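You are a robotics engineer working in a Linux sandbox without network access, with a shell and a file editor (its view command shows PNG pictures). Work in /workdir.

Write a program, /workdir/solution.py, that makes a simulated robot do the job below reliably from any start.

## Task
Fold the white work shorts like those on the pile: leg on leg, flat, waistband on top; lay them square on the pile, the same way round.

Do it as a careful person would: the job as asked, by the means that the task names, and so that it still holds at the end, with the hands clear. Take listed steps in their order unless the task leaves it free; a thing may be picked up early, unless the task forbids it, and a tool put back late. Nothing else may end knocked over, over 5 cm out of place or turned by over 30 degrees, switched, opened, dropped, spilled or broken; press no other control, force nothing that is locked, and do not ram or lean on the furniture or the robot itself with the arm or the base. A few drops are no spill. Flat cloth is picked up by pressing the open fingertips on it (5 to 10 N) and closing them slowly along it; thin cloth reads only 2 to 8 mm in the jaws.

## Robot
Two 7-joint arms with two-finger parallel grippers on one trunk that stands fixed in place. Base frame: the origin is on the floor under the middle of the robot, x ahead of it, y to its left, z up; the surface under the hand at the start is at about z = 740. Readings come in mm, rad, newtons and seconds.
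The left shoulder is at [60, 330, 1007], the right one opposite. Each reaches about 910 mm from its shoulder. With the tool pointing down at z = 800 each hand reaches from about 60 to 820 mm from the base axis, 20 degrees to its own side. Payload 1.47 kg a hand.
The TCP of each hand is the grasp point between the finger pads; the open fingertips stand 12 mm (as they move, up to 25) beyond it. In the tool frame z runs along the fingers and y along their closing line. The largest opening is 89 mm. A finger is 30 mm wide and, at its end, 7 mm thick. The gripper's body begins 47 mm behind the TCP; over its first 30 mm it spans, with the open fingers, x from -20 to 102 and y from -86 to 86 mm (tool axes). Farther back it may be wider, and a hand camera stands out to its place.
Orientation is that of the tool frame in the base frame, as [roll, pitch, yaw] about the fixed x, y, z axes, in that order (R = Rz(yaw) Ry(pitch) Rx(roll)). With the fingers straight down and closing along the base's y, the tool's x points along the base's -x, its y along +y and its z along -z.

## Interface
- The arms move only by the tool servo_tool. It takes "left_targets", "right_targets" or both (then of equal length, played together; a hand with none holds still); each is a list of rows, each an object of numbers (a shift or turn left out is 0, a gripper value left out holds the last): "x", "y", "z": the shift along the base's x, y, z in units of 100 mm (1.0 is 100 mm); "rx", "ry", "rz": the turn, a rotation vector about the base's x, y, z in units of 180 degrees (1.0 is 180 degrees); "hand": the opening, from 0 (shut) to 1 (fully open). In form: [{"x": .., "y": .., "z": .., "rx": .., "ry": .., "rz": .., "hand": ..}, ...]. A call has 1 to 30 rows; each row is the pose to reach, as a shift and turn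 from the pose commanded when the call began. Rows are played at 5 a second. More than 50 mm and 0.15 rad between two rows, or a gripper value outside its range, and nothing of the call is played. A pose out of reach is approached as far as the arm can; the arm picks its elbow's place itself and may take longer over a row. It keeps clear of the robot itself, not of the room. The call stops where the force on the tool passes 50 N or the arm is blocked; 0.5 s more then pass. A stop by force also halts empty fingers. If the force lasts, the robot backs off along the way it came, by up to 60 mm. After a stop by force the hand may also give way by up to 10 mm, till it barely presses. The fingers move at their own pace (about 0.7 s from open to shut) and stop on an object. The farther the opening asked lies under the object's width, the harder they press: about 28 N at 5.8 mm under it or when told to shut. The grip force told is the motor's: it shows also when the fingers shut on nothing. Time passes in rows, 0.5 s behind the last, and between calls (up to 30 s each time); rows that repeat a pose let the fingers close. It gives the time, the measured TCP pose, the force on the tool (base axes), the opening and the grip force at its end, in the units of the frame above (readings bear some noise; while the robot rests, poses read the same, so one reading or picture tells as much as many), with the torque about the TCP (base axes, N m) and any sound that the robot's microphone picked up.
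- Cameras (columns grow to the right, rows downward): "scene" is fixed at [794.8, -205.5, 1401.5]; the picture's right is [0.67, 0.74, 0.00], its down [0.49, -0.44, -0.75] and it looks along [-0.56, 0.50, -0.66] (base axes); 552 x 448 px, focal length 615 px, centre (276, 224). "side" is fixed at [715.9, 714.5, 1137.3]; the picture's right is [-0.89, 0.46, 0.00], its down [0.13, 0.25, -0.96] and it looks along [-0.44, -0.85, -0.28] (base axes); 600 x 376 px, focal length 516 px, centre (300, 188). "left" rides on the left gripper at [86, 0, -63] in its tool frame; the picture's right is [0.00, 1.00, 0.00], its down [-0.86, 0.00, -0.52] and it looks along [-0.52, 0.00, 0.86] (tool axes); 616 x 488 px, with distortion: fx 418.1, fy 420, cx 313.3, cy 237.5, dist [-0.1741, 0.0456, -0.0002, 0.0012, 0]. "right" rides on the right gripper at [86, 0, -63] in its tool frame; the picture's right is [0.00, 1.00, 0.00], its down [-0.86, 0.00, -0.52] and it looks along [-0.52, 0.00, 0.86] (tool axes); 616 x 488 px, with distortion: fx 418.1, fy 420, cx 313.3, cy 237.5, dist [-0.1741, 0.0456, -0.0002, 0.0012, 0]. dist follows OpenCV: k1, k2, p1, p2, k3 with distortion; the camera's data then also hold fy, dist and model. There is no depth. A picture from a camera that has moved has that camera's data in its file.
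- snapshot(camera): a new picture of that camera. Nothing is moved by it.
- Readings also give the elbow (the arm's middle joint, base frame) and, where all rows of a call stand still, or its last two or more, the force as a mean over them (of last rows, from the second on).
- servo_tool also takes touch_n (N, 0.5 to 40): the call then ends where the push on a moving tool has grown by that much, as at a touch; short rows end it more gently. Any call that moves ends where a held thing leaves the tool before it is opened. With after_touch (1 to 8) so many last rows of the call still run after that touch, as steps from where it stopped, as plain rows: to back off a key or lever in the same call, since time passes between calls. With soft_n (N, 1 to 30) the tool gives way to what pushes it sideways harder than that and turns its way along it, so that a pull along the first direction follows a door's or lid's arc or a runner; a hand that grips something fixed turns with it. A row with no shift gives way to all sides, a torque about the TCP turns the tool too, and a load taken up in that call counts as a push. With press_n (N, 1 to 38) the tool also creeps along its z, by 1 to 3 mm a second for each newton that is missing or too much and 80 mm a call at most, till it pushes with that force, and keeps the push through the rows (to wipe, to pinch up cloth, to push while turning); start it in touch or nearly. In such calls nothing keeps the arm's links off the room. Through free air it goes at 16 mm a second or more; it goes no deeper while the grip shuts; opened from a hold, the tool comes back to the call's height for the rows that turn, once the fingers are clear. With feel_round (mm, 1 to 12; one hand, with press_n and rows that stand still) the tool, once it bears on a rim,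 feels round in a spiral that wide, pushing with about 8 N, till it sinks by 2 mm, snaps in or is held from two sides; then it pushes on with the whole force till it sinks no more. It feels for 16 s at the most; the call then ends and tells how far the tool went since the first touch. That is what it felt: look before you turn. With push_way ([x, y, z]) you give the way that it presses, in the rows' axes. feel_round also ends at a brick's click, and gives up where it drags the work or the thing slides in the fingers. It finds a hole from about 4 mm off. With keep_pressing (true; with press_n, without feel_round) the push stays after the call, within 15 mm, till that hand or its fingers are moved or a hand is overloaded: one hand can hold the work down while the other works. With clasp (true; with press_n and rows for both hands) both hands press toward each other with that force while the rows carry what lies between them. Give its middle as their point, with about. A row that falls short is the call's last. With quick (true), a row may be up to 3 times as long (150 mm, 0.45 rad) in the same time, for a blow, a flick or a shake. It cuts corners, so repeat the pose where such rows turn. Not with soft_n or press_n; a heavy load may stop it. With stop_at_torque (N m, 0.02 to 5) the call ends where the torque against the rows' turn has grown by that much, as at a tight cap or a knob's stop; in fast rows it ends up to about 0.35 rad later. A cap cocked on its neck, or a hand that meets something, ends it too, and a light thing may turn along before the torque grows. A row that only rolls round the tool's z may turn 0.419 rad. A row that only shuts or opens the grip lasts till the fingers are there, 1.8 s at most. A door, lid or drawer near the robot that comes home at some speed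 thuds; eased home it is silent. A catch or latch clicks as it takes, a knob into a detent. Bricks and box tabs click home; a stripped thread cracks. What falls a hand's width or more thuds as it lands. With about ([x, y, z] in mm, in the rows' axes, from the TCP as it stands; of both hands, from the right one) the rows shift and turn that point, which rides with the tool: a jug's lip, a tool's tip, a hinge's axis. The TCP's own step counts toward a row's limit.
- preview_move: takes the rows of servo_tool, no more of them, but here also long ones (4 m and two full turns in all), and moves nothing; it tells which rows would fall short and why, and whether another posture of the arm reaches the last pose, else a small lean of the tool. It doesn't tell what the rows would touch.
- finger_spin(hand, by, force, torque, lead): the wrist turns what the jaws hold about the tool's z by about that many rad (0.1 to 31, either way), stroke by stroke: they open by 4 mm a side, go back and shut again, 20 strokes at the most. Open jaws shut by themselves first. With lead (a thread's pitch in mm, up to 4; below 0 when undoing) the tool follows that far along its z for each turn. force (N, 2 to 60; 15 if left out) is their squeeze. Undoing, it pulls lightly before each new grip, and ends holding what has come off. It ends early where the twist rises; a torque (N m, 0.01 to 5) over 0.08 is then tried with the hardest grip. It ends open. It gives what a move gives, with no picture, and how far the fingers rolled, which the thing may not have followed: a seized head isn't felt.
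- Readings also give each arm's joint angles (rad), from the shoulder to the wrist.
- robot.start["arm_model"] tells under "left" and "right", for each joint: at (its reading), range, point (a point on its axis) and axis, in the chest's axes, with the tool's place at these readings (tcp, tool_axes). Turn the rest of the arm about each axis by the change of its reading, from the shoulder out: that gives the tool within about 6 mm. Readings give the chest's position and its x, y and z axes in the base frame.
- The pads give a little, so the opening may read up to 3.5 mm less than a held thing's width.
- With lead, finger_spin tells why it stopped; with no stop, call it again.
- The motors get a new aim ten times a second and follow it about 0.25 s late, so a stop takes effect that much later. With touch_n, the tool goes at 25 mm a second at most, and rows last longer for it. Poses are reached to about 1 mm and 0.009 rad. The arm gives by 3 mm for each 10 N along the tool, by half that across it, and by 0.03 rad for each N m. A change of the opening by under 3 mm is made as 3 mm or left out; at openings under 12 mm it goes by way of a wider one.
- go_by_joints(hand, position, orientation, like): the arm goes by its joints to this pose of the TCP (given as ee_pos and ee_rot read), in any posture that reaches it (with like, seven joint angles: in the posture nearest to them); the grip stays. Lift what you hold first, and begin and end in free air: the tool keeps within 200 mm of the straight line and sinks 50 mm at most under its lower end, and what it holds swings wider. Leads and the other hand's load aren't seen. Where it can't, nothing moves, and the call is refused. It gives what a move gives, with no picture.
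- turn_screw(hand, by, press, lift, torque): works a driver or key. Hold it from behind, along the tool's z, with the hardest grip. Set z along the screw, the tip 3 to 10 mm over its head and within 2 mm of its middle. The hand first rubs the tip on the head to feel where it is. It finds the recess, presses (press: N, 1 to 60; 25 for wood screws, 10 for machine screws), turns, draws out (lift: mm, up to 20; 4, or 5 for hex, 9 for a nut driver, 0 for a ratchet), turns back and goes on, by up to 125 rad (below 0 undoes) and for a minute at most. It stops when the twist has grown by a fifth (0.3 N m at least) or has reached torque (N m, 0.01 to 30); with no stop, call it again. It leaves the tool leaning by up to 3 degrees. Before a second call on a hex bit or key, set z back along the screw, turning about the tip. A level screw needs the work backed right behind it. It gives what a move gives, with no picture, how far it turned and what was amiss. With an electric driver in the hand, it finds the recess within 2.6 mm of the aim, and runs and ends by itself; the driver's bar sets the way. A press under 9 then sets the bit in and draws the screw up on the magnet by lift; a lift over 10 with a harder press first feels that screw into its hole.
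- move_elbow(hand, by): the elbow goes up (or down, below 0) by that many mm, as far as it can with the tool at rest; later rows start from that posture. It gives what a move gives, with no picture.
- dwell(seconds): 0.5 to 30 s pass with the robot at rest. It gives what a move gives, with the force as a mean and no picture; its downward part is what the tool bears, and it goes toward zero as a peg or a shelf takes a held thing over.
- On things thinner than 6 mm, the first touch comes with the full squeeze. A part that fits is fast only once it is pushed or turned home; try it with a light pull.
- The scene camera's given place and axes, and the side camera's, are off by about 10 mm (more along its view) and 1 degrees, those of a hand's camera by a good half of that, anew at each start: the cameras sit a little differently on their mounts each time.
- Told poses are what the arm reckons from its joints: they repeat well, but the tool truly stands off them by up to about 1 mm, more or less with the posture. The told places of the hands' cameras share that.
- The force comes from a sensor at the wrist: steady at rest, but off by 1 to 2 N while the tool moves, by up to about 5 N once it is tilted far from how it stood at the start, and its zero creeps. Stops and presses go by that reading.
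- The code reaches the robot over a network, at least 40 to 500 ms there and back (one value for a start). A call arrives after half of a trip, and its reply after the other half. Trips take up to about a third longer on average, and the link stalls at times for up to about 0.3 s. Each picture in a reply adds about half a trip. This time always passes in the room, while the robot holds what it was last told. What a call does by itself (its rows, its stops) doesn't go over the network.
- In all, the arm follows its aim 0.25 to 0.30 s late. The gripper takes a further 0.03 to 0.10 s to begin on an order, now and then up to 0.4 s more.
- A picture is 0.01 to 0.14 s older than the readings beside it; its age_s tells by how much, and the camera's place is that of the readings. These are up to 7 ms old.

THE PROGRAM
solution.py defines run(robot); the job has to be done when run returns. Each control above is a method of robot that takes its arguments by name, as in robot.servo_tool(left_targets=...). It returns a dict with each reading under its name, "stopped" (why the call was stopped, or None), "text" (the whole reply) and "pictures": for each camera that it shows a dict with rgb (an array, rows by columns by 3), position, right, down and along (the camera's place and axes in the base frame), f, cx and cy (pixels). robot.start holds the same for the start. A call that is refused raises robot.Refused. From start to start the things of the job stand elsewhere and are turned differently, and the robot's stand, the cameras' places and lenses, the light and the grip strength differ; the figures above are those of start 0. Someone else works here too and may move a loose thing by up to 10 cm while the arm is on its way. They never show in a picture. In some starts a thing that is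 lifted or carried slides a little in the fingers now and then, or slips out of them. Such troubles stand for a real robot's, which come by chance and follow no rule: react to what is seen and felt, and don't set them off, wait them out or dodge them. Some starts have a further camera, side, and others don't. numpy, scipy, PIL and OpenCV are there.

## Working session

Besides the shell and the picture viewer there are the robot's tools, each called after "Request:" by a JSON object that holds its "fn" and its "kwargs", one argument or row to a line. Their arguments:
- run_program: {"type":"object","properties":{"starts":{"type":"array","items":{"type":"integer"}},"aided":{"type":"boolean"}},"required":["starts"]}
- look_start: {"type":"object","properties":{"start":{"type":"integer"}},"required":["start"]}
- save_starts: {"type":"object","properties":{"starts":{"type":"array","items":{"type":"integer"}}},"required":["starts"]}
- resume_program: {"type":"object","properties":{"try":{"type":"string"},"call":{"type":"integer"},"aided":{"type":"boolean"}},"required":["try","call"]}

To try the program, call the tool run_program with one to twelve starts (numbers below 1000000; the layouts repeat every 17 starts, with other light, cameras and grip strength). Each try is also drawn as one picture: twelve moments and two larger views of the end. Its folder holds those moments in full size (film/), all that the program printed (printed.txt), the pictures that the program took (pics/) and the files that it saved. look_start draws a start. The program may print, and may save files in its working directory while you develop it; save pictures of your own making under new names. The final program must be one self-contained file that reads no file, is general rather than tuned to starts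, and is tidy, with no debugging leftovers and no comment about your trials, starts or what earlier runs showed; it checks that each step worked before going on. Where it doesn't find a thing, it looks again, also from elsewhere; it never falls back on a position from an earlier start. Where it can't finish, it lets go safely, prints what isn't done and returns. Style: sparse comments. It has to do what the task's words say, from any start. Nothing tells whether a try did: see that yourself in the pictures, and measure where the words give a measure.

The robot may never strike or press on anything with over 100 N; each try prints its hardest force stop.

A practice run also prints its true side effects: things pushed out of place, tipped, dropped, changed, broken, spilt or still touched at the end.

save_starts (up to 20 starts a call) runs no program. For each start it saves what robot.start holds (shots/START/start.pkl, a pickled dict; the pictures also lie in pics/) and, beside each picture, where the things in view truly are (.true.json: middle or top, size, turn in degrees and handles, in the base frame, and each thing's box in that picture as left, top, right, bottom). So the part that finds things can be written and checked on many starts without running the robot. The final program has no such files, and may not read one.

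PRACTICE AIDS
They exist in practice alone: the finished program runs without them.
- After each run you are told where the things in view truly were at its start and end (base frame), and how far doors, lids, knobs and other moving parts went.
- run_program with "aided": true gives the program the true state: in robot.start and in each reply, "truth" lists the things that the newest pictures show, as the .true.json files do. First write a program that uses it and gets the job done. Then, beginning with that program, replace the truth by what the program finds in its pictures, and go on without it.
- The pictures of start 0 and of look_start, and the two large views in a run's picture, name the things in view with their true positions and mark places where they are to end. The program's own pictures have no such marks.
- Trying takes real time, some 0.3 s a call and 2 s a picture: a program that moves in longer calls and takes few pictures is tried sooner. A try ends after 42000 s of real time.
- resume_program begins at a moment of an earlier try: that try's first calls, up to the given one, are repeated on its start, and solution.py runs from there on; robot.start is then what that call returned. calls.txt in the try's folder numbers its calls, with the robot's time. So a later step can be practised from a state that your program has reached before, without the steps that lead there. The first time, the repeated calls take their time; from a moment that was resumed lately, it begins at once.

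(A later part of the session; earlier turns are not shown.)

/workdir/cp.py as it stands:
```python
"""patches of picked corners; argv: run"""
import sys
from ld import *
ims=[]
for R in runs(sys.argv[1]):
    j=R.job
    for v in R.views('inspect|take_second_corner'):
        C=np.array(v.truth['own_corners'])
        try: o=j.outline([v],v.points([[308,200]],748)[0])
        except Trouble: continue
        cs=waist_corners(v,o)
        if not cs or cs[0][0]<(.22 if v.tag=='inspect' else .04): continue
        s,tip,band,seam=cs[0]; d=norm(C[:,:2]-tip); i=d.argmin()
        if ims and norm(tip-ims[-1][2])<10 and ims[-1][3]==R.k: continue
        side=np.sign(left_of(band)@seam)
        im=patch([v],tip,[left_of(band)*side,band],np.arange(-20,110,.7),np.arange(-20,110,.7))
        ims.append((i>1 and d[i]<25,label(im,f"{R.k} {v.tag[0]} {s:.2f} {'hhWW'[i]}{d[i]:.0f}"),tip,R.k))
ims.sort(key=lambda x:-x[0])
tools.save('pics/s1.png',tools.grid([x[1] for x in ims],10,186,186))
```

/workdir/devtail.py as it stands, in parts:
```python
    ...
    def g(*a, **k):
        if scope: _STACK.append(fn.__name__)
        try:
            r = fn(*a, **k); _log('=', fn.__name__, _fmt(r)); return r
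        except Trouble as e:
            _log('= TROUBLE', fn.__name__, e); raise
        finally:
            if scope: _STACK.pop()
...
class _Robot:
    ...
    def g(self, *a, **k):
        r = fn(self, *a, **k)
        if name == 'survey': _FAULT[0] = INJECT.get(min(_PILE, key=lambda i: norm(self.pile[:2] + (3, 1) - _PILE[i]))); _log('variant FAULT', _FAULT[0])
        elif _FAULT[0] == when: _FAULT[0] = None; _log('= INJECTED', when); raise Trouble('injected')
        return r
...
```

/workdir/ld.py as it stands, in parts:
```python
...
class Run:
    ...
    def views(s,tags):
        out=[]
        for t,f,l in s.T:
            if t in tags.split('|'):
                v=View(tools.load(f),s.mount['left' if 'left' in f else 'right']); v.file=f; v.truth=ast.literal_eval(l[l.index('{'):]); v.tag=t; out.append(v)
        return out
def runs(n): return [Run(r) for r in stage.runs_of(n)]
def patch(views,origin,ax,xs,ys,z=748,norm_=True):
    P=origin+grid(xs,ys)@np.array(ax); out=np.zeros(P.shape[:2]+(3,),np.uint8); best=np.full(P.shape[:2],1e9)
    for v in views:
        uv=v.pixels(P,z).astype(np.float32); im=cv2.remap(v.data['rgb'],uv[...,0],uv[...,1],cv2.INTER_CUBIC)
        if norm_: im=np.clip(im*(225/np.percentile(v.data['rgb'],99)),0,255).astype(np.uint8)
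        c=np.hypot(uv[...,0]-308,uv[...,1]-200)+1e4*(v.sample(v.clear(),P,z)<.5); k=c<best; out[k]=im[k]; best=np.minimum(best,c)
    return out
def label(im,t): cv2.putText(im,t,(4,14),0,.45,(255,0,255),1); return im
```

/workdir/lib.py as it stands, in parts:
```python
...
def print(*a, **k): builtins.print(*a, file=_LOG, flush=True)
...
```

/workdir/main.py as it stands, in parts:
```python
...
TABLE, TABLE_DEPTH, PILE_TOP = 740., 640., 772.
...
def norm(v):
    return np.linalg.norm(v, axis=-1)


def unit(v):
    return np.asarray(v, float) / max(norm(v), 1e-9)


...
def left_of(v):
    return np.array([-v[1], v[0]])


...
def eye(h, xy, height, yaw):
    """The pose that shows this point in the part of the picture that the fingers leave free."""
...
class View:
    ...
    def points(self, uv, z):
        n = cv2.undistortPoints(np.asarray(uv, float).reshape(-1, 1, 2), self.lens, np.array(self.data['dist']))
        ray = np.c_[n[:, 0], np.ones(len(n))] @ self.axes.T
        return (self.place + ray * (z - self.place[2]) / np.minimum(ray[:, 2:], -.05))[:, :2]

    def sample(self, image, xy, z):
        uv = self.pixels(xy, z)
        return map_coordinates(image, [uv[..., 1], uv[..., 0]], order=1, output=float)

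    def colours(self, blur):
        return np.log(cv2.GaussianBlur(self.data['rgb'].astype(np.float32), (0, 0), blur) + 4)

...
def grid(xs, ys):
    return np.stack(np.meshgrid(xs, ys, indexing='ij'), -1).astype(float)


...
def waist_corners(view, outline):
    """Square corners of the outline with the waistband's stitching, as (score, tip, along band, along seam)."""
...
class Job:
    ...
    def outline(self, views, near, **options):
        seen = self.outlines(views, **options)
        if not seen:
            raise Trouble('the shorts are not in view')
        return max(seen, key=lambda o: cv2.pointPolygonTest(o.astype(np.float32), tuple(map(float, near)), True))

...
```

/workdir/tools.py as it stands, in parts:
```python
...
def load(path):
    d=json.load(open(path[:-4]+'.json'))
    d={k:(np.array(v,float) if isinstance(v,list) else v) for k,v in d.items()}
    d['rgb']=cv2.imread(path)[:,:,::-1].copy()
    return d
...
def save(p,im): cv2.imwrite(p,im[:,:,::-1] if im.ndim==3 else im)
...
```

View /workdir/pics/s1.png

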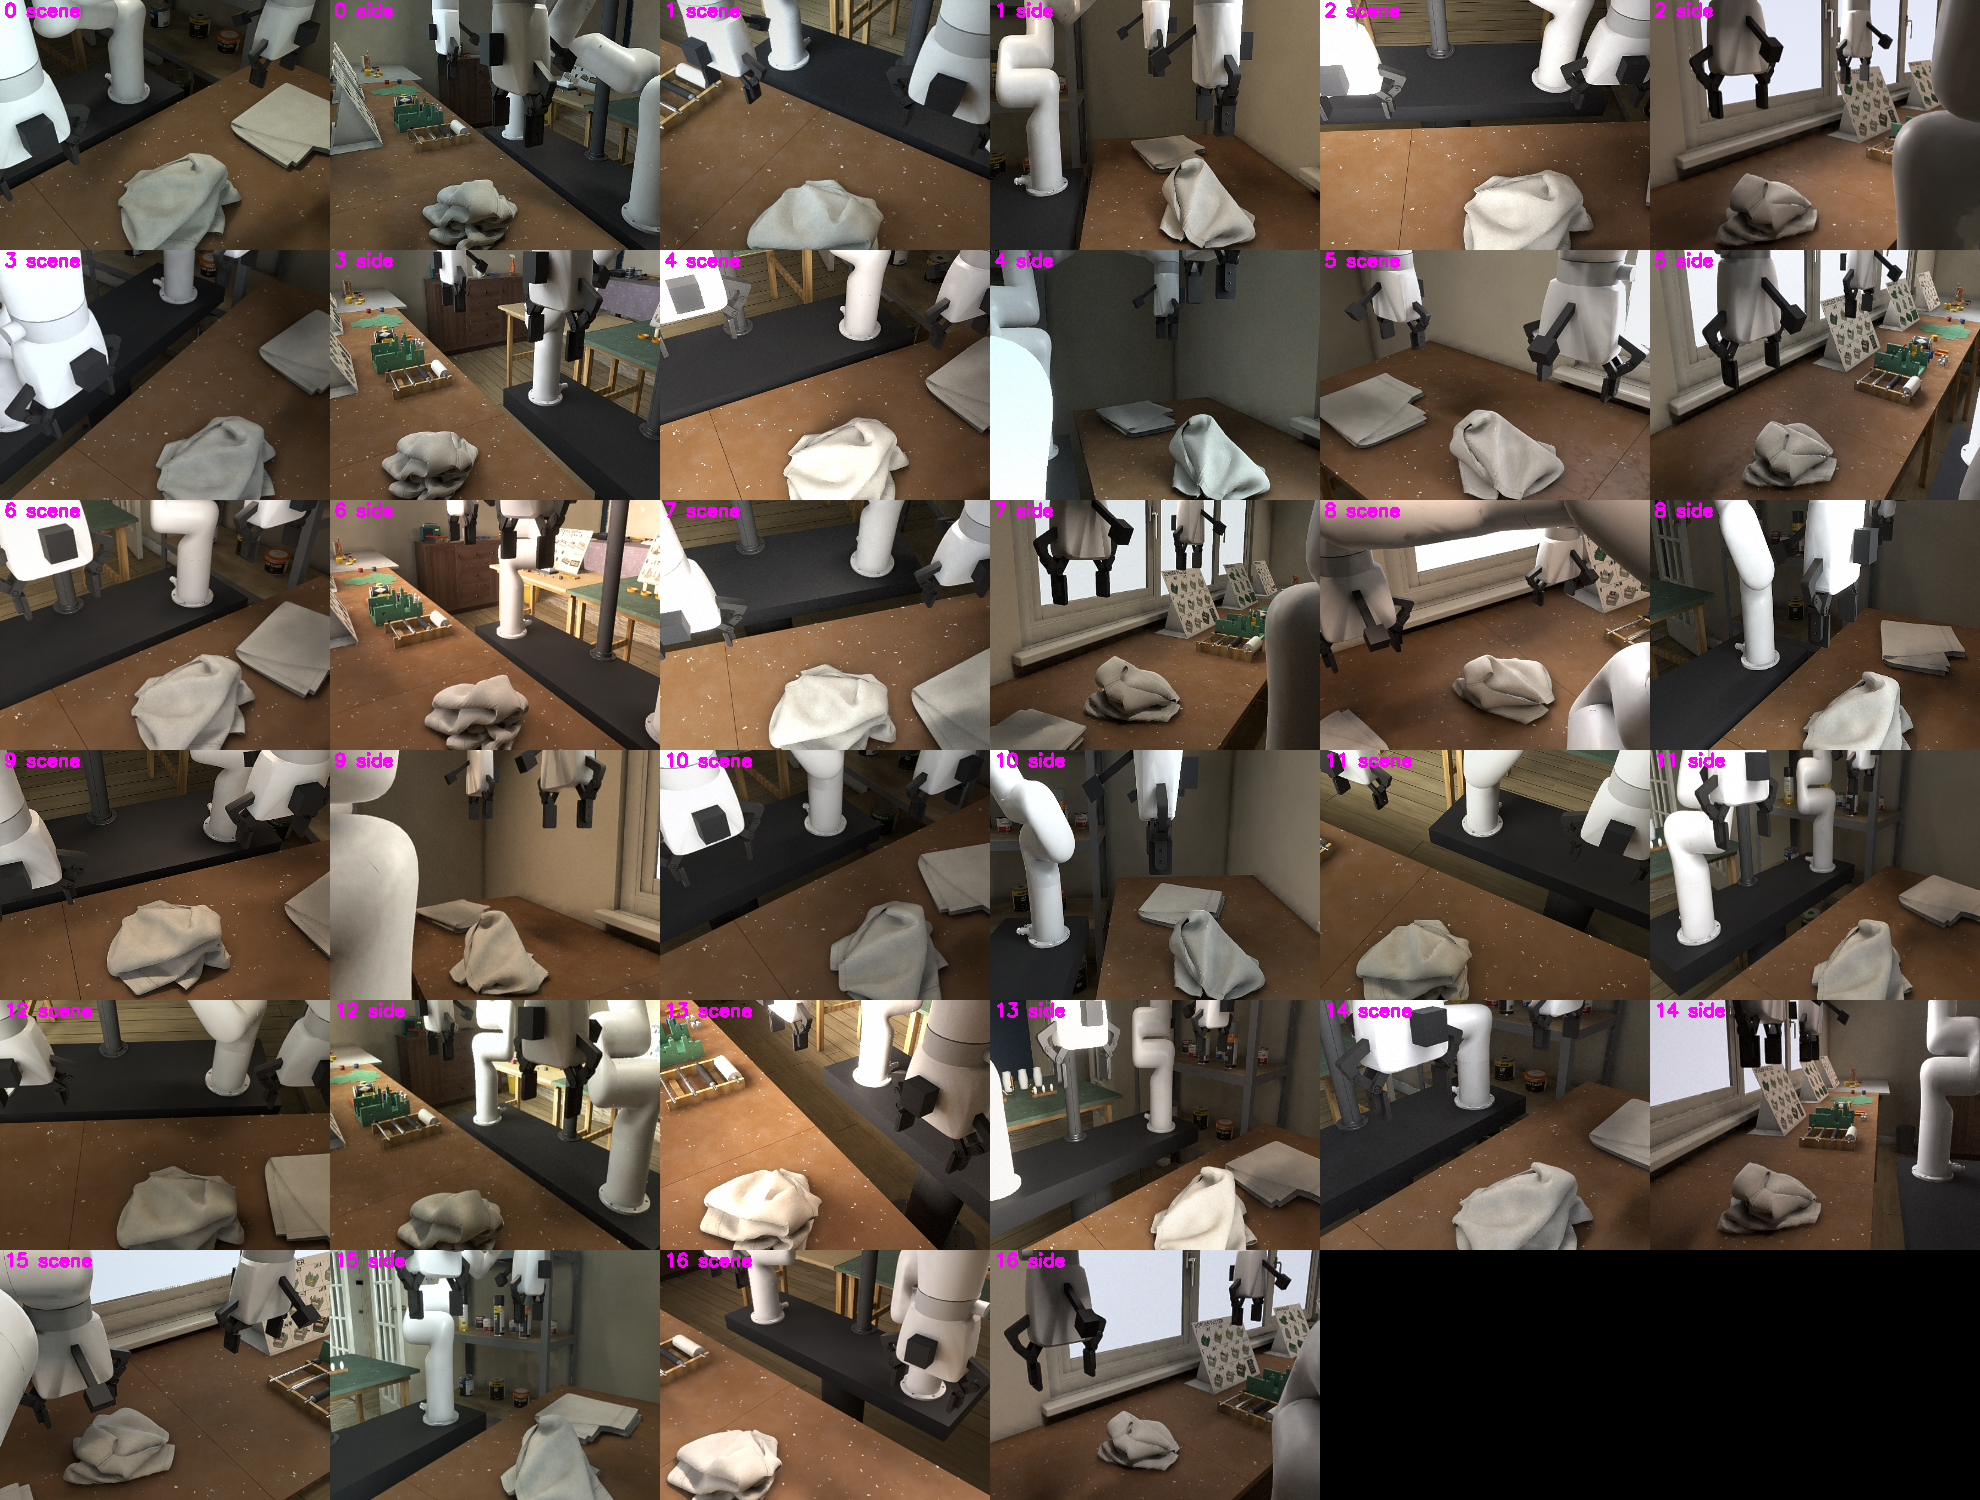

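```bash
cd /workdir && sed -i 's/key=lambda x:-x\[0\]/key=lambda x:-int(x[0])/' cp.py && python3 cp.py 011 && python3 - <<'E'
from ld import *
ims=[]
for R in runs('011'):
    if R.k not in (37,45): continue
    for v in R.views('take_second_corner')[:2 if R.k==37 else 1]:
        im=patch([v],np.array([0,0.]),np.eye(2),np.arange(760,230,-1.),np.arange(330,-300,-1.))
        for i,c in enumerate(v.truth['own_corners']): cv2.putText(im,'hhWW'[i],(int(330-c[1]),int(760-c[0])),0,.5,(255,0,0),2)
        ims.append(label(im,str(R.k)))
tools.save('pics/s2.png',tools.grid(ims,3,630,530))
E
```

```text
(no output)
```

View /workdir/pics/s1.png

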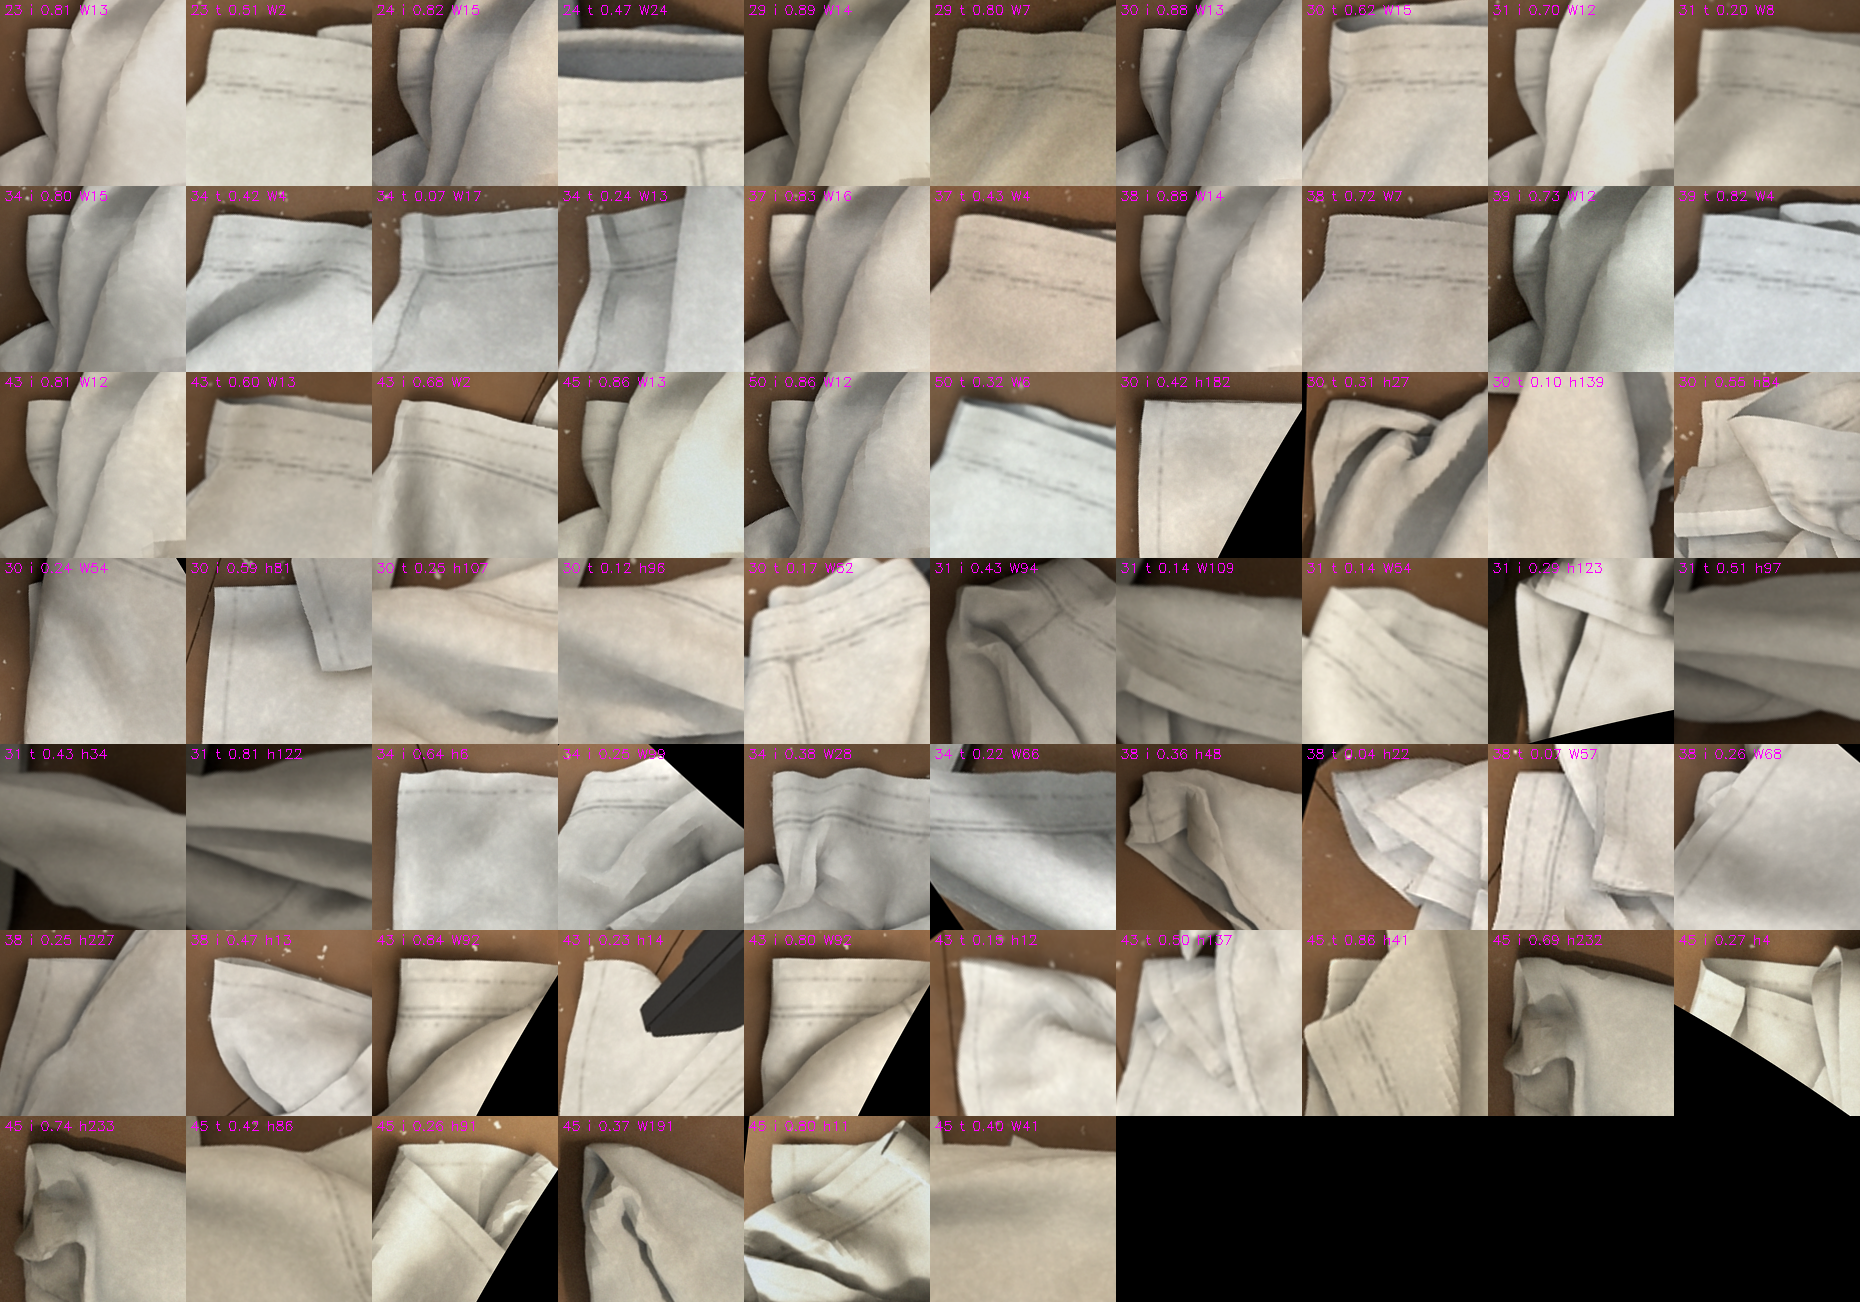

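View /workdir/pics/s2.png

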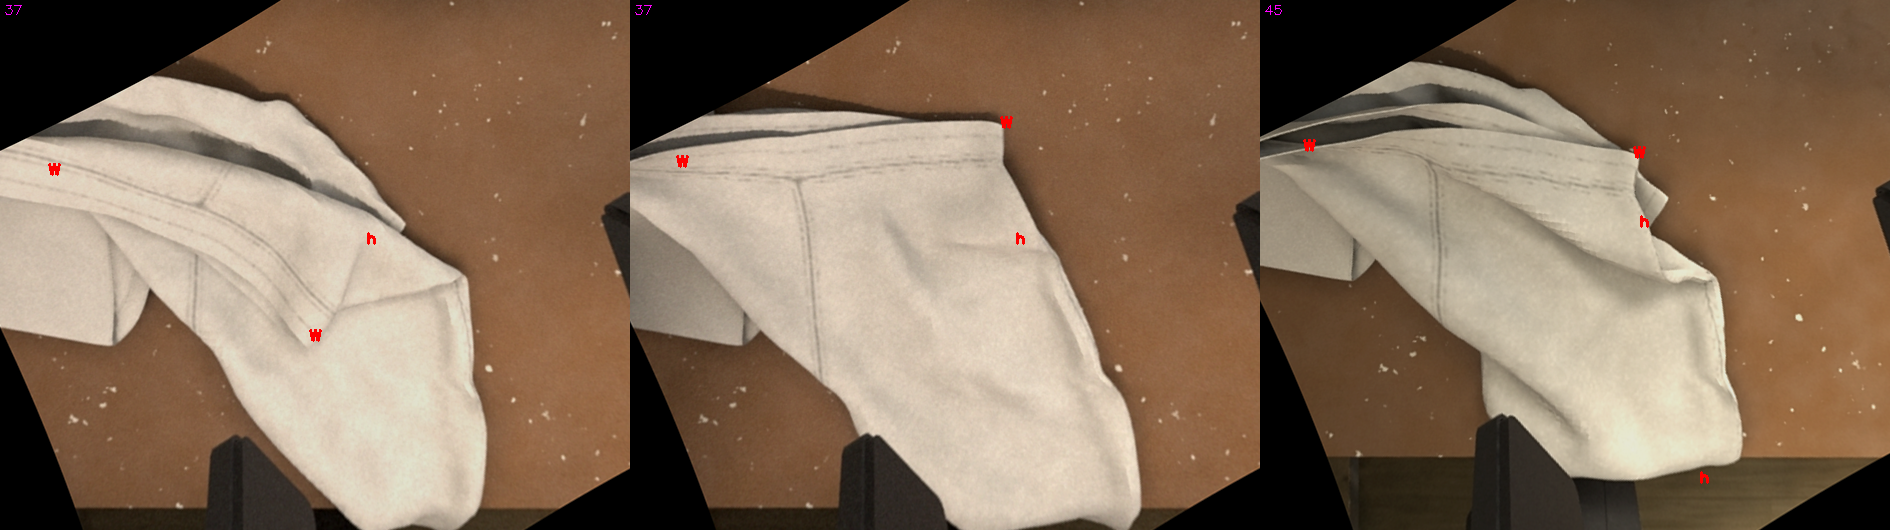

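```bash
cd /workdir && python3 sq.py 010 | cut -c1-170; cat > tc5.py <<'E'
"""collects geometric corner candidates with truth"""
import pickle
from ld import *
D=[]
for n in ('009','010','011'):
  for R in runs(n):
    j=R.job
    for v in R.views('inspect|take_second_corner'):
        if 'own_corners' not in v.truth: continue
        mid=v.points([[320,170]],748)[0]
        try: o=j.outline([v],mid)
        except Trouble: continue
        C=np.array(v.truth['own_corners']); fresh=v.truth.get('lies_open')
        for s,tip,band,seam in waist_corners(v,o):
            if norm(tip-mid)>(35 if v.tag=='inspect' else 170): continue
            d=norm(C[:,:2]-tip)
            D.append(dict(k=R.k,n=n,tag=v.tag[0],v=v,tip=tip,band=band,seam=seam,s=s,dW=d[2:].min(),dh=d[:2].min(),open=fresh,C=C))
pickle.dump(D,open('tc5.pkl','wb')); print(len(D), set(d['open'] for d in D))
E
time python3 tc5.py
```

```text
17 (0) F:W3:14 T1:W3:4(1.57) . T2:W2:11 flat9/11 flat8/8 smooth_leg measure_half {right hand out of reach, approached as far as the arm can: row 2 (row} lay_on_pile over[
18 (1) F:W3:14 T1:W3:5(1.57) . T2:W2:14 flat14/20 flat14/-3 smooth_leg measure_half shove lay_on_pile over[16, 4, 6, -3] over[17, 5, 13, -4] shove over[-1, 9, 40, 11]
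19 (2) F:W3:13 T1:W3:4(1.57) . T2:W2:14 flat-3/-13 measure_half shove lay_on_pile over[11, 17, 6, -3] over[11, 18, 11, -3] shove over[16, 11, 10, 7]
20 (3) F:W3:14 T1:W3:14(-0.34) . T2:W2:13 flat7/32 flat11/-7 smooth_leg measure_half lay_on_pile over[15, 23, 5, -3] over[16, 22, 7, -3]
21 (4) F:W3:14 T1:W3:5(1.57) . T2:W2:11 flat-3/0 measure_half lay_on_pile over[19, 2, 1, 12] over[18, 0, 4, 12]
22 (5) F:W3:14 T1:W3:4(1.57) . T2:W2:4 flat-5/69 flat58/51 smooth_leg F:h0:3 {left hand out of reach, approached as far as the arm can: row 1 (row 1} [118s take the cloth
25 (8) F:W3:15 T1:W3:6(1.58) . T2:W2:6 flat4/110 flat3/10 smooth_leg measure_half shove lay_on_pile over[19, 12, 3, 5] over[19, 12, 8, 5] shove over[-2, 16, 39, 12]
26 (9) F:W3:13 T1:W3:5(1.57) . T2:W2:13 flat4/2 flat4/-10 smooth_leg measure_half lay_on_pile over[15, 17, 8, 5] over[15, 18, 13, 5]
27 (10) F:W3:15 T1:W3:4(1.57) . T2:W2:11 flat-3/7 measure_half {right hand out of reach, approached as far as the arm can: row 12 (row} {right hand out of reach, approach
28 (11) F:none shake_out F:h0:15 {left hand out of reach, approached as far as the arm can: row 10 (row} {left hand out of reach, approached as far as the arm can: row 1 
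32 (15) F:W3:13 T1:W3:5(1.57) . T2:W2:9 flat-0/3 measure_half shove {left hand out of reach, approached as far as the arm can: row 1 (row 1} {right hand out of reach, app
33 (16) F:W3:12 T1:W3:4(1.57) . T2:W2:5 flat-2/-3 measure_half shove lay_on_pile over[10, 14, 4, -2] over[10, 14, 7, -3] shove over[-14, 15, 41, 16]
454 {0.19, 0.47, 0.43, 0.53, 0.48, 0.42, 0.46, 0.45, 0.49, 0.39, 0.34, 0.51, 0.85, 0.27, 0.44, 0.36, 0.37, 0.38, 0.3, 0.31, 0.4, 0.32, 0.41, 0.33}
real	0m53.125s
user	1m14.042s
sys	0m6.307s
```

```bash
cd /workdir && cat > tc6.py <<'E'
import pickle
from ld import *
D=pickle.load(open('tc5.pkl','rb'))
def long_line(view,shade,tip,band,down,length=70,pct=30,width=13):
    best=0
    for slant in np.arange(-.24,.37,.04):
        strip=tip+grid(np.arange(14,56,.5),np.arange(6,length))@[down,band+slant*down]
        shades=gaussian_filter1d(view.sample(shade,strip,TABLE+8),3,axis=1)
        dips=grey_closing(shades,(width,1))-shades
        dips=np.minimum(dips,.12)*(maximum_filter1d(dips,21,axis=0)<.2)
        lines=np.percentile(gaussian_filter1d(dips,4,axis=0),pct,axis=1)
        best=max(best,lines[28:60].max()-np.median(lines))
    return best
cache={}
for d in D:
    v=d['v']; sh=cache.setdefault(v.file,None)
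    if sh is None: sh=cache[v.file]=v.colours(.5)[...,1]
    d['f']=[1000*long_line(v,sh,d['tip'],d['band'],d['seam'],*a) for a in ((70,30,13),(70,15,13),(70,30,21),(50,20,13),(90,30,13))]
G={}
for d in D:
    key=(d['v'].file,tuple((d['tip']/8).round()))
    G.setdefault(key,[]).append(d)
pickle.dump([{k:x for k,x in d.items()} for d in D],open('tc6.pkl','wb'))
for i in range(5):
    print('feature',i)
    for tag in 'it':
        T=sorted(round(max(d['f'][i] for d in g)) for g in G.values() if g[0]['tag']==tag and g[0]['dW']<22 and g[0]['open']!=.19)
        F=sorted((round(max(d['f'][i] for d in g)) for g in G.values() if g[0]['tag']==tag and g[0]['dW']>=22),reverse=True)
        print(' ',tag,'true',T[:30],len(T),'\n    false',F[:20],len(F))
E
python3 tc6.py
```

```text
feature 0
  i true [1, 2, 2, 9, 12, 12, 15, 36, 59, 59, 65] 11 
    false [47, 43, 41, 40, 37, 33, 32, 29, 25, 23, 22, 22, 21, 20, 20, 20, 18, 18, 16, 14] 100
  t true [1, 29, 33, 35, 35, 36, 36, 36, 37, 38, 38, 39, 39, 40, 40, 40, 41, 41, 41, 41, 43, 45, 46, 46, 46, 47, 47, 47, 48, 48] 38 
    false [39, 5, 2, 2, 1, 0] 6
feature 1
  i true [0, 1, 2, 3, 4, 5, 9, 24, 55, 56, 63] 11 
    false [37, 34, 34, 28, 26, 21, 18, 13, 12, 11, 11, 10, 9, 8, 8, 7, 7, 7, 7, 7] 100
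  t true [0, 8, 14, 22, 23, 24, 25, 26, 27, 29, 31, 32, 32, 33, 33, 34, 35, 35, 35, 35, 35, 35, 37, 37, 37, 39, 40, 42, 42, 43] 38 
    false [30, 1, 1, 1, 0, 0] 6
feature 2
  i true [1, 2, 3, 12, 14, 19, 24, 36, 58, 59, 69] 11 
    false [55, 53, 43, 42, 41, 38, 28, 25, 23, 22, 22, 20, 19, 18, 17, 17, 17, 17, 16, 14] 100
  t true [1, 12, 27, 36, 36, 41, 41, 43, 43, 44, 45, 46, 47, 48, 50, 50, 50, 51, 51, 52, 52, 53, 53, 53, 54, 54, 54, 55, 55, 56] 38 
    false [7, 4, 3, 1, 1, 1] 6
feature 3
  i true [1, 2, 2, 5, 8, 18, 23, 24, 57, 59, 65] 11 
    false [55, 53, 45, 44, 42, 40, 37, 34, 26, 23, 23, 23, 19, 17, 16, 16, 14, 13, 13, 13] 100
  t true [0, 8, 20, 21, 21, 22, 23, 24, 25, 26, 29, 32, 32, 32, 33, 34, 34, 35, 35, 36, 37, 38, 39, 42, 42, 43, 43, 44, 45, 45] 38 
    false [36, 3, 2, 2, 1, 1] 6
feature 4
  i true [1, 1, 2, 3, 4, 6, 39, 41, 56, 61, 66] 11 
    false [42, 38, 37, 31, 27, 18, 13, 12, 11, 11, 11, 9, 9, 9, 9, 9, 8, 8, 8, 8] 100
  t true [2, 23, 30, 34, 35, 35, 35, 38, 38, 39, 39, 40, 40, 40, 40, 41, 41, 43, 43, 43, 43, 44, 45, 46, 46, 46, 47, 47, 47, 48] 38 
    false [27, 4, 2, 2, 1, 1] 6
```

```bash
cd /workdir && cat > tc7.py <<'E'
import pickle
from ld import *
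D=pickle.load(open('tc6.pkl','rb')); G={}
for d in D: G.setdefault((d['v'].file,tuple((d['tip']/8).round())),[]).append(d)
B=[max(g,key=lambda d:d['f'][0]) for g in G.values()]
sel=sorted([d for d in B if d['dW']>=22 and d['f'][0]>17],key=lambda d:-d['f'][0])+[d for d in B if d['dW']<22 and d['open']!=.19 and (d['f'][0]<30 or d['tag']=='i')]
ims=[]
for d in sel:
    side=np.sign(left_of(d['band'])@d['seam'])
    im=patch([d['v']],d['tip'],[left_of(d['band'])*side,d['band']],np.arange(-20,110,.7),np.arange(-20,110,.7))
    ims.append(label(im,f"{d['k']}{d['tag']} L{d['f'][0]:.0f} s{d['s']:.2f} W{d['dW']:.0f}"))
tools.save('pics/s1.png',tools.grid(ims,10,186,186))
print(sorted(round(d['f'][0]) for d in B if d['dW']<22 and d['open']==.19))
E
python3 tc7.py
```

```text
[1, 1, 1, 1, 1, 1, 2, 2, 2, 2, 2, 2, 2, 2, 2, 2, 2, 2, 2, 2, 2, 2, 2, 2, 2, 2, 2, 3, 3, 3, 3, 3, 3, 3, 3, 3, 3, 3, 3, 3, 3, 4, 4, 4, 4, 4, 5, 6, 7, 8, 8, 8, 9, 9, 11, 13, 23, 29, 29, 32, 33, 37, 43, 44, 47, 48, 50, 51, 53, 55, 59, 64]
```

View /workdir/pics/s1.png

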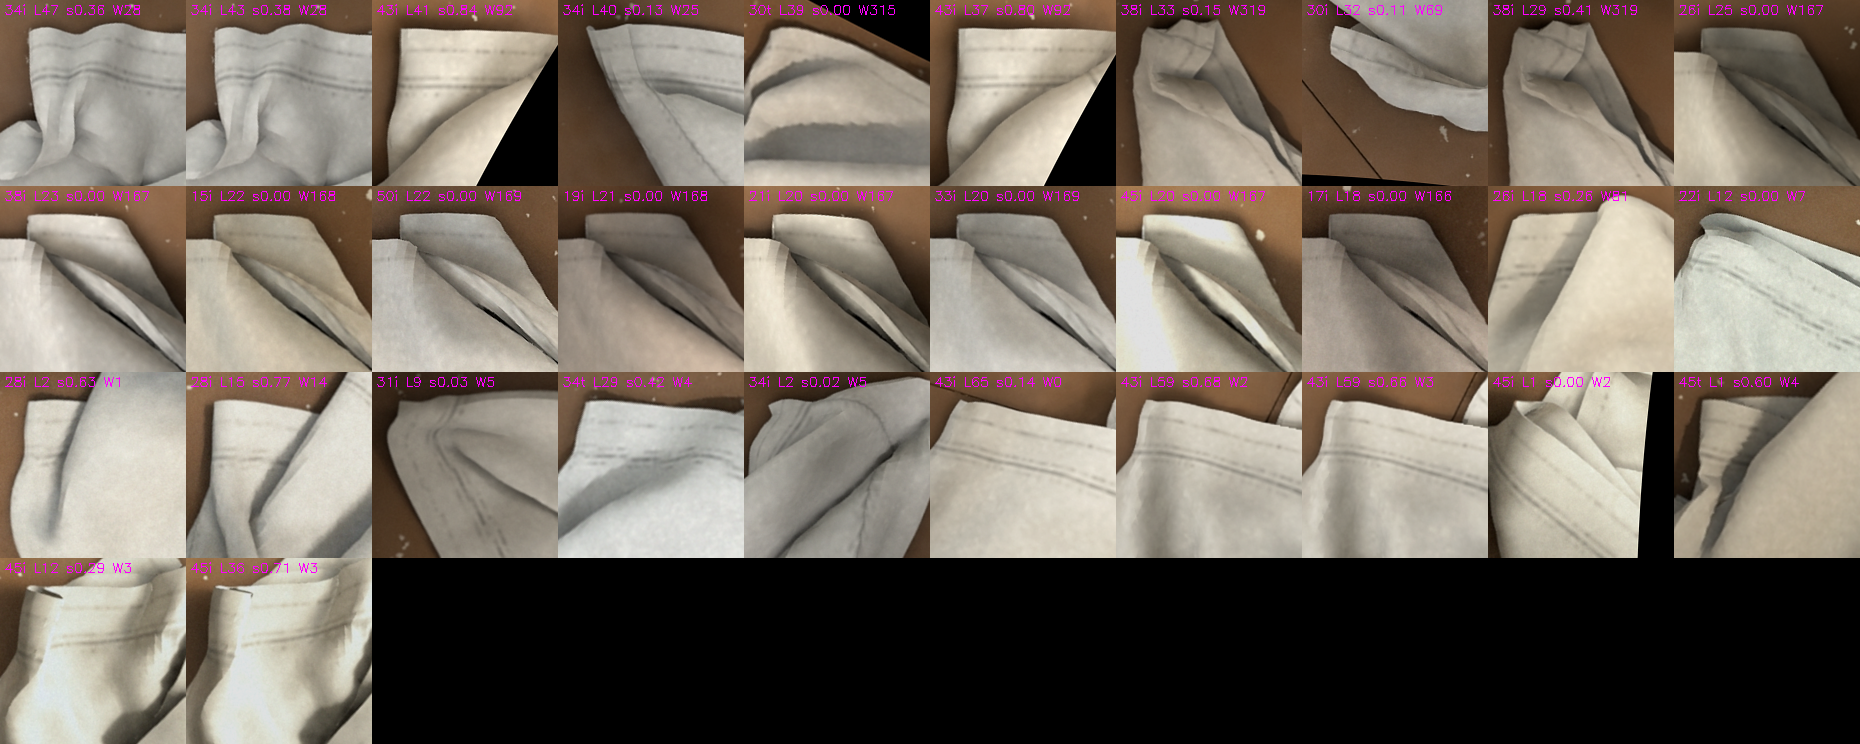

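```bash
cd /workdir && cat > so.py <<'E'
"""heaps before each search, with truth and the point picked next; argv: run"""
import sys
from ld import *
ims=[]
for R in runs(sys.argv[1]):
    vs=R.views('shake_out|loosen|find_first_corner'); L=R.log.split('\n'); snaps=[i for i,l in enumerate(L) if re.match('snap (shake_out|loosen|find_first_corner)',l)]
    for n,(v,i) in enumerate(zip(vs,snaps)):
        if v.truth.get('lies_open')==.19 or 'own_corners' not in v.truth: continue
        if n+1<len(vs) and vs[n+1].tag!='loosen' and vs[n+1].truth.get('own_corners')==v.truth['own_corners']: continue
        c=np.array([530,40.]); im=patch([v],c,np.eye(2),np.arange(380,-380,-2.5),np.arange(380,-380,-2.5))
        px=lambda p:(int((c[1]+380-p[1])/2.5),int((c[0]+380-p[0])/2.5))
        for m,p in enumerate(v.truth['own_corners']): cv2.circle(im,px(p),4,((0,0,255),(255,0,0))[m>1],-1)
        l=next((l for l in L[i:] if re.search(r'\| l .* F[5-8]\.\d w\d\.\d',l)),None)
        if l: cv2.circle(im,px(ast.literal_eval(re.search(r'\| l (\[.*?\])',l)[1])),8,(0,255,0),2)
        ims.append(label(im,f'{R.k} {v.tag[:6]}'))
tools.save('pics/s1.png',tools.grid(ims[:30],6,304,304)); print(len(ims))
E
python3 so.py 011
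```

```text
37
```

View /workdir/pics/s1.png

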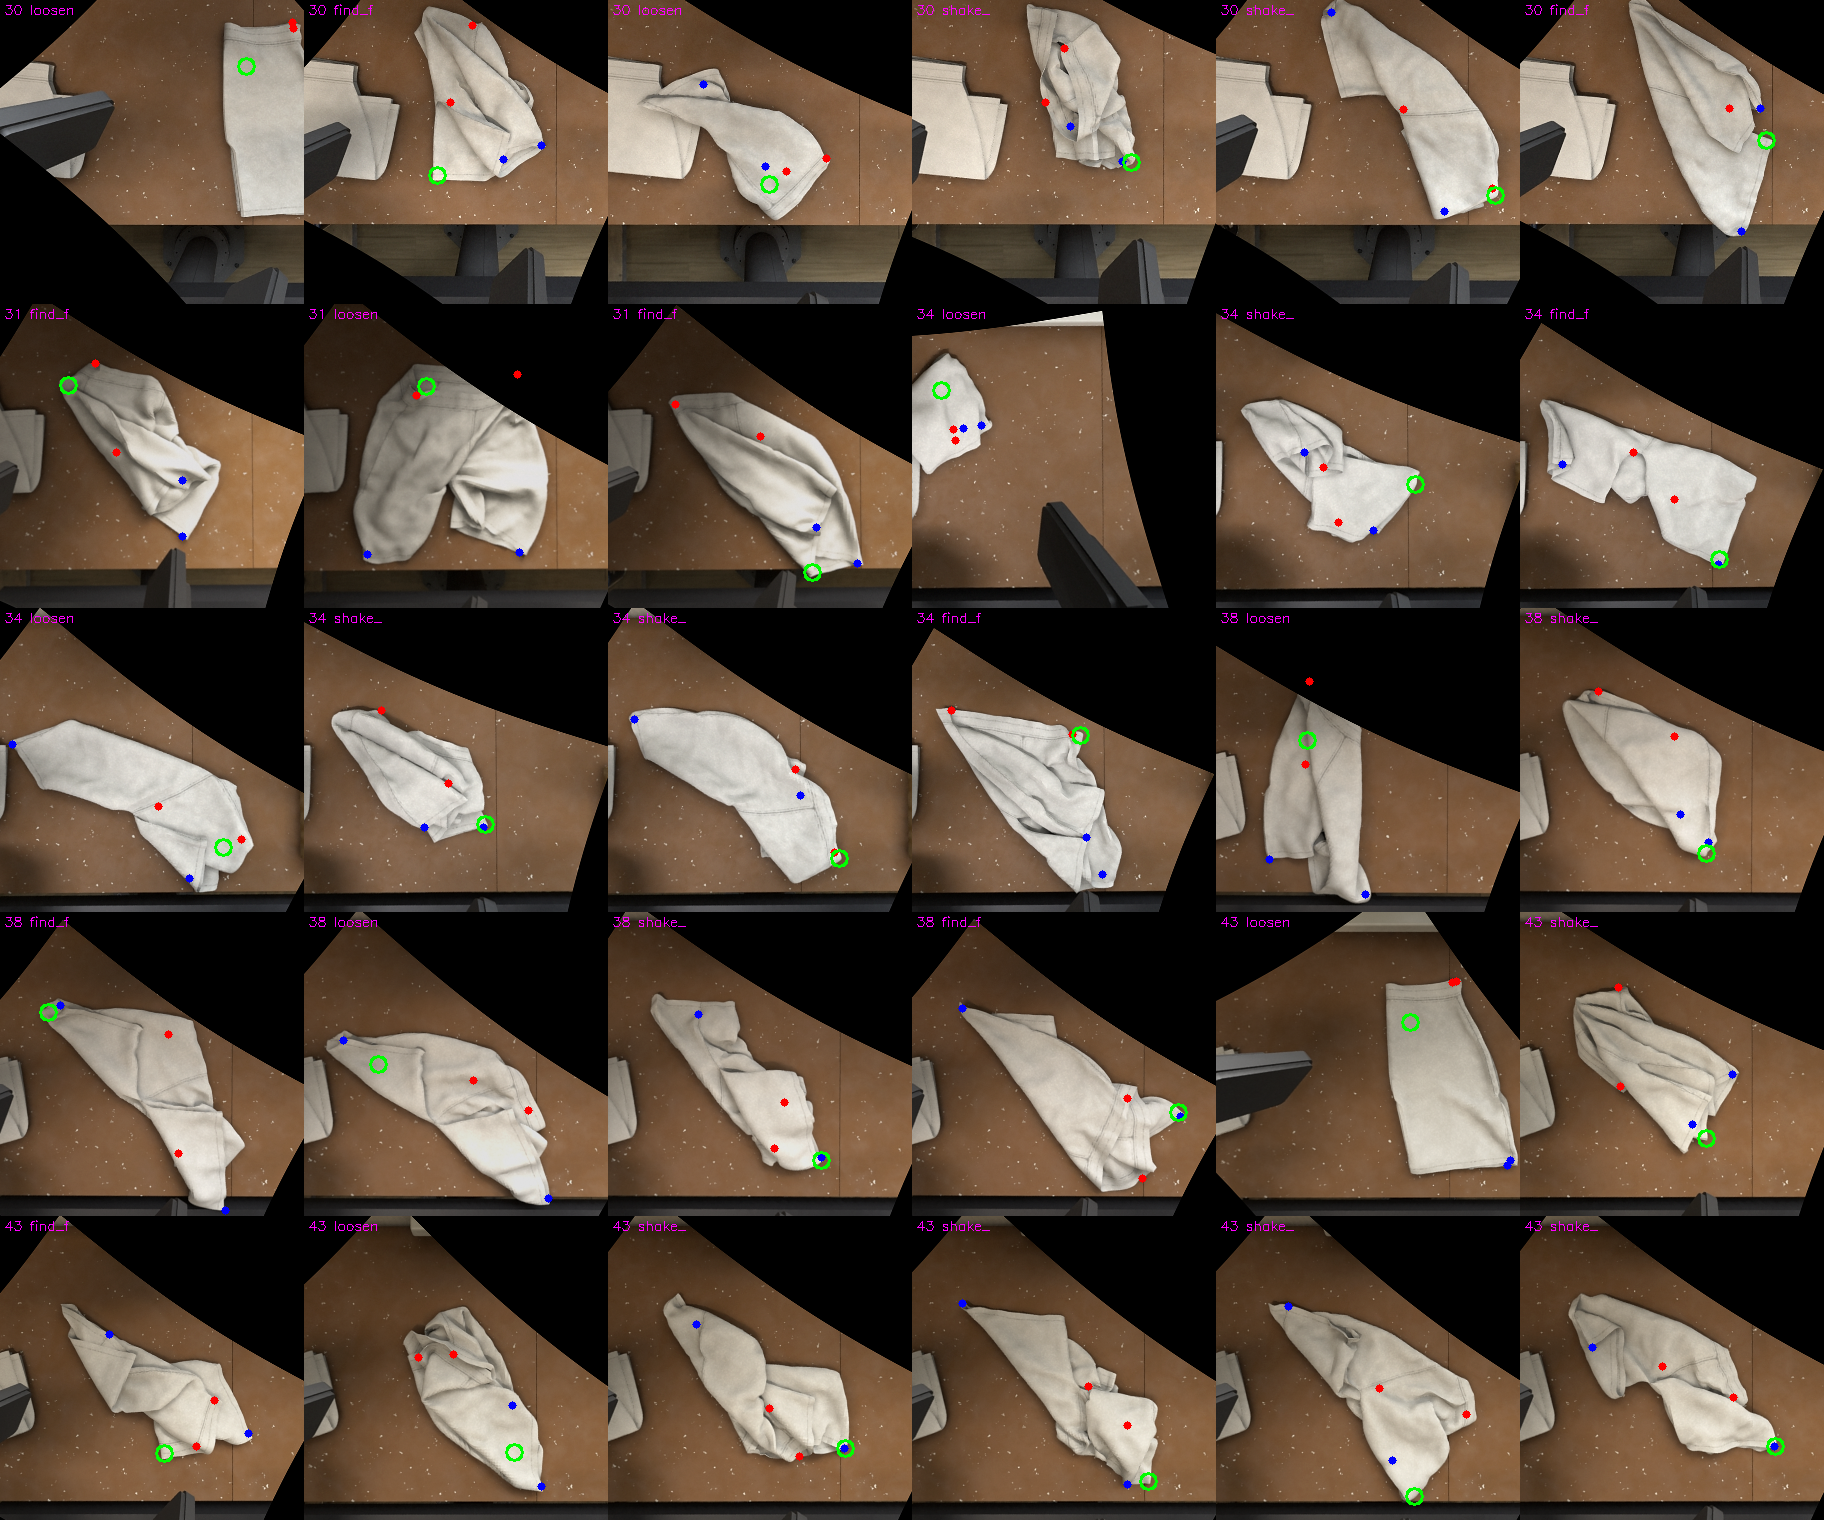

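```bash
cd /workdir && cat > so2.py <<'E'
import sys,time
from ld import *
def stitching(view,shade,tip,band,down,length,slants,pct=30):
    strips=[tip+grid(np.arange(14,56,.5),np.arange(6,length))@[down,band+s*down] for s in slants]
    shades=gaussian_filter1d(view.sample(shade,np.array(strips),TABLE+8),3,axis=2)
    dips=grey_closing(shades,(1,13,1))-shades
    dips=np.minimum(dips,.12)*(maximum_filter1d(dips,21,axis=1)<.2)
    lines=np.percentile(gaussian_filter1d(dips,4,axis=1),pct,axis=2)
    return (lines[:,28:60].max(1)-np.median(lines,1)).max()
ims=[]
for R in runs(sys.argv[1]):
    vs=R.views('shake_out|loosen|find_first_corner')
    for n,v in enumerate(vs):
        if v.truth.get('lies_open')==.19 or 'own_corners' not in v.truth or v.tag!='find_first_corner': continue
        if n+1<len(vs) and vs[n+1].tag==v.tag and vs[n+1].truth.get('own_corners')==v.truth['own_corners']: continue
        c=np.array([530,40.]); im=patch([v],c,np.eye(2),np.arange(380,-380,-2.5),np.arange(380,-380,-2.5))
        px=lambda p:(int((c[1]+380-p[1])/2.5),int((c[0]+380-p[0])/2.5))
        for m,p in enumerate(v.truth['own_corners'][2:]): cv2.circle(im,px(p),4,(255,0,0),-1)
        o=R.job.outline([v],c); sh=v.colours(.5)[...,1]; t=time.time()
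        for i in range(0,len(o),15):
            a,b=o[i],o[(i+70)%len(o)]; band=unit(b-a)
            s=stitching(v,sh,a,band,left_of(band),70,np.arange(-.12,.13,.04))
            if s>.02: cv2.circle(im,px(o[(i+35)%len(o)]),3,(0,255,0) if s>.028 else (0,120,255),-1)
        ims.append(label(im,f'{R.k} {time.time()-t:.1f}s'))
tools.save('pics/s1.png',tools.grid(ims[:24],6,304,304)); print(len(ims))
E
python3 so2.py 011
```

```text
26
```

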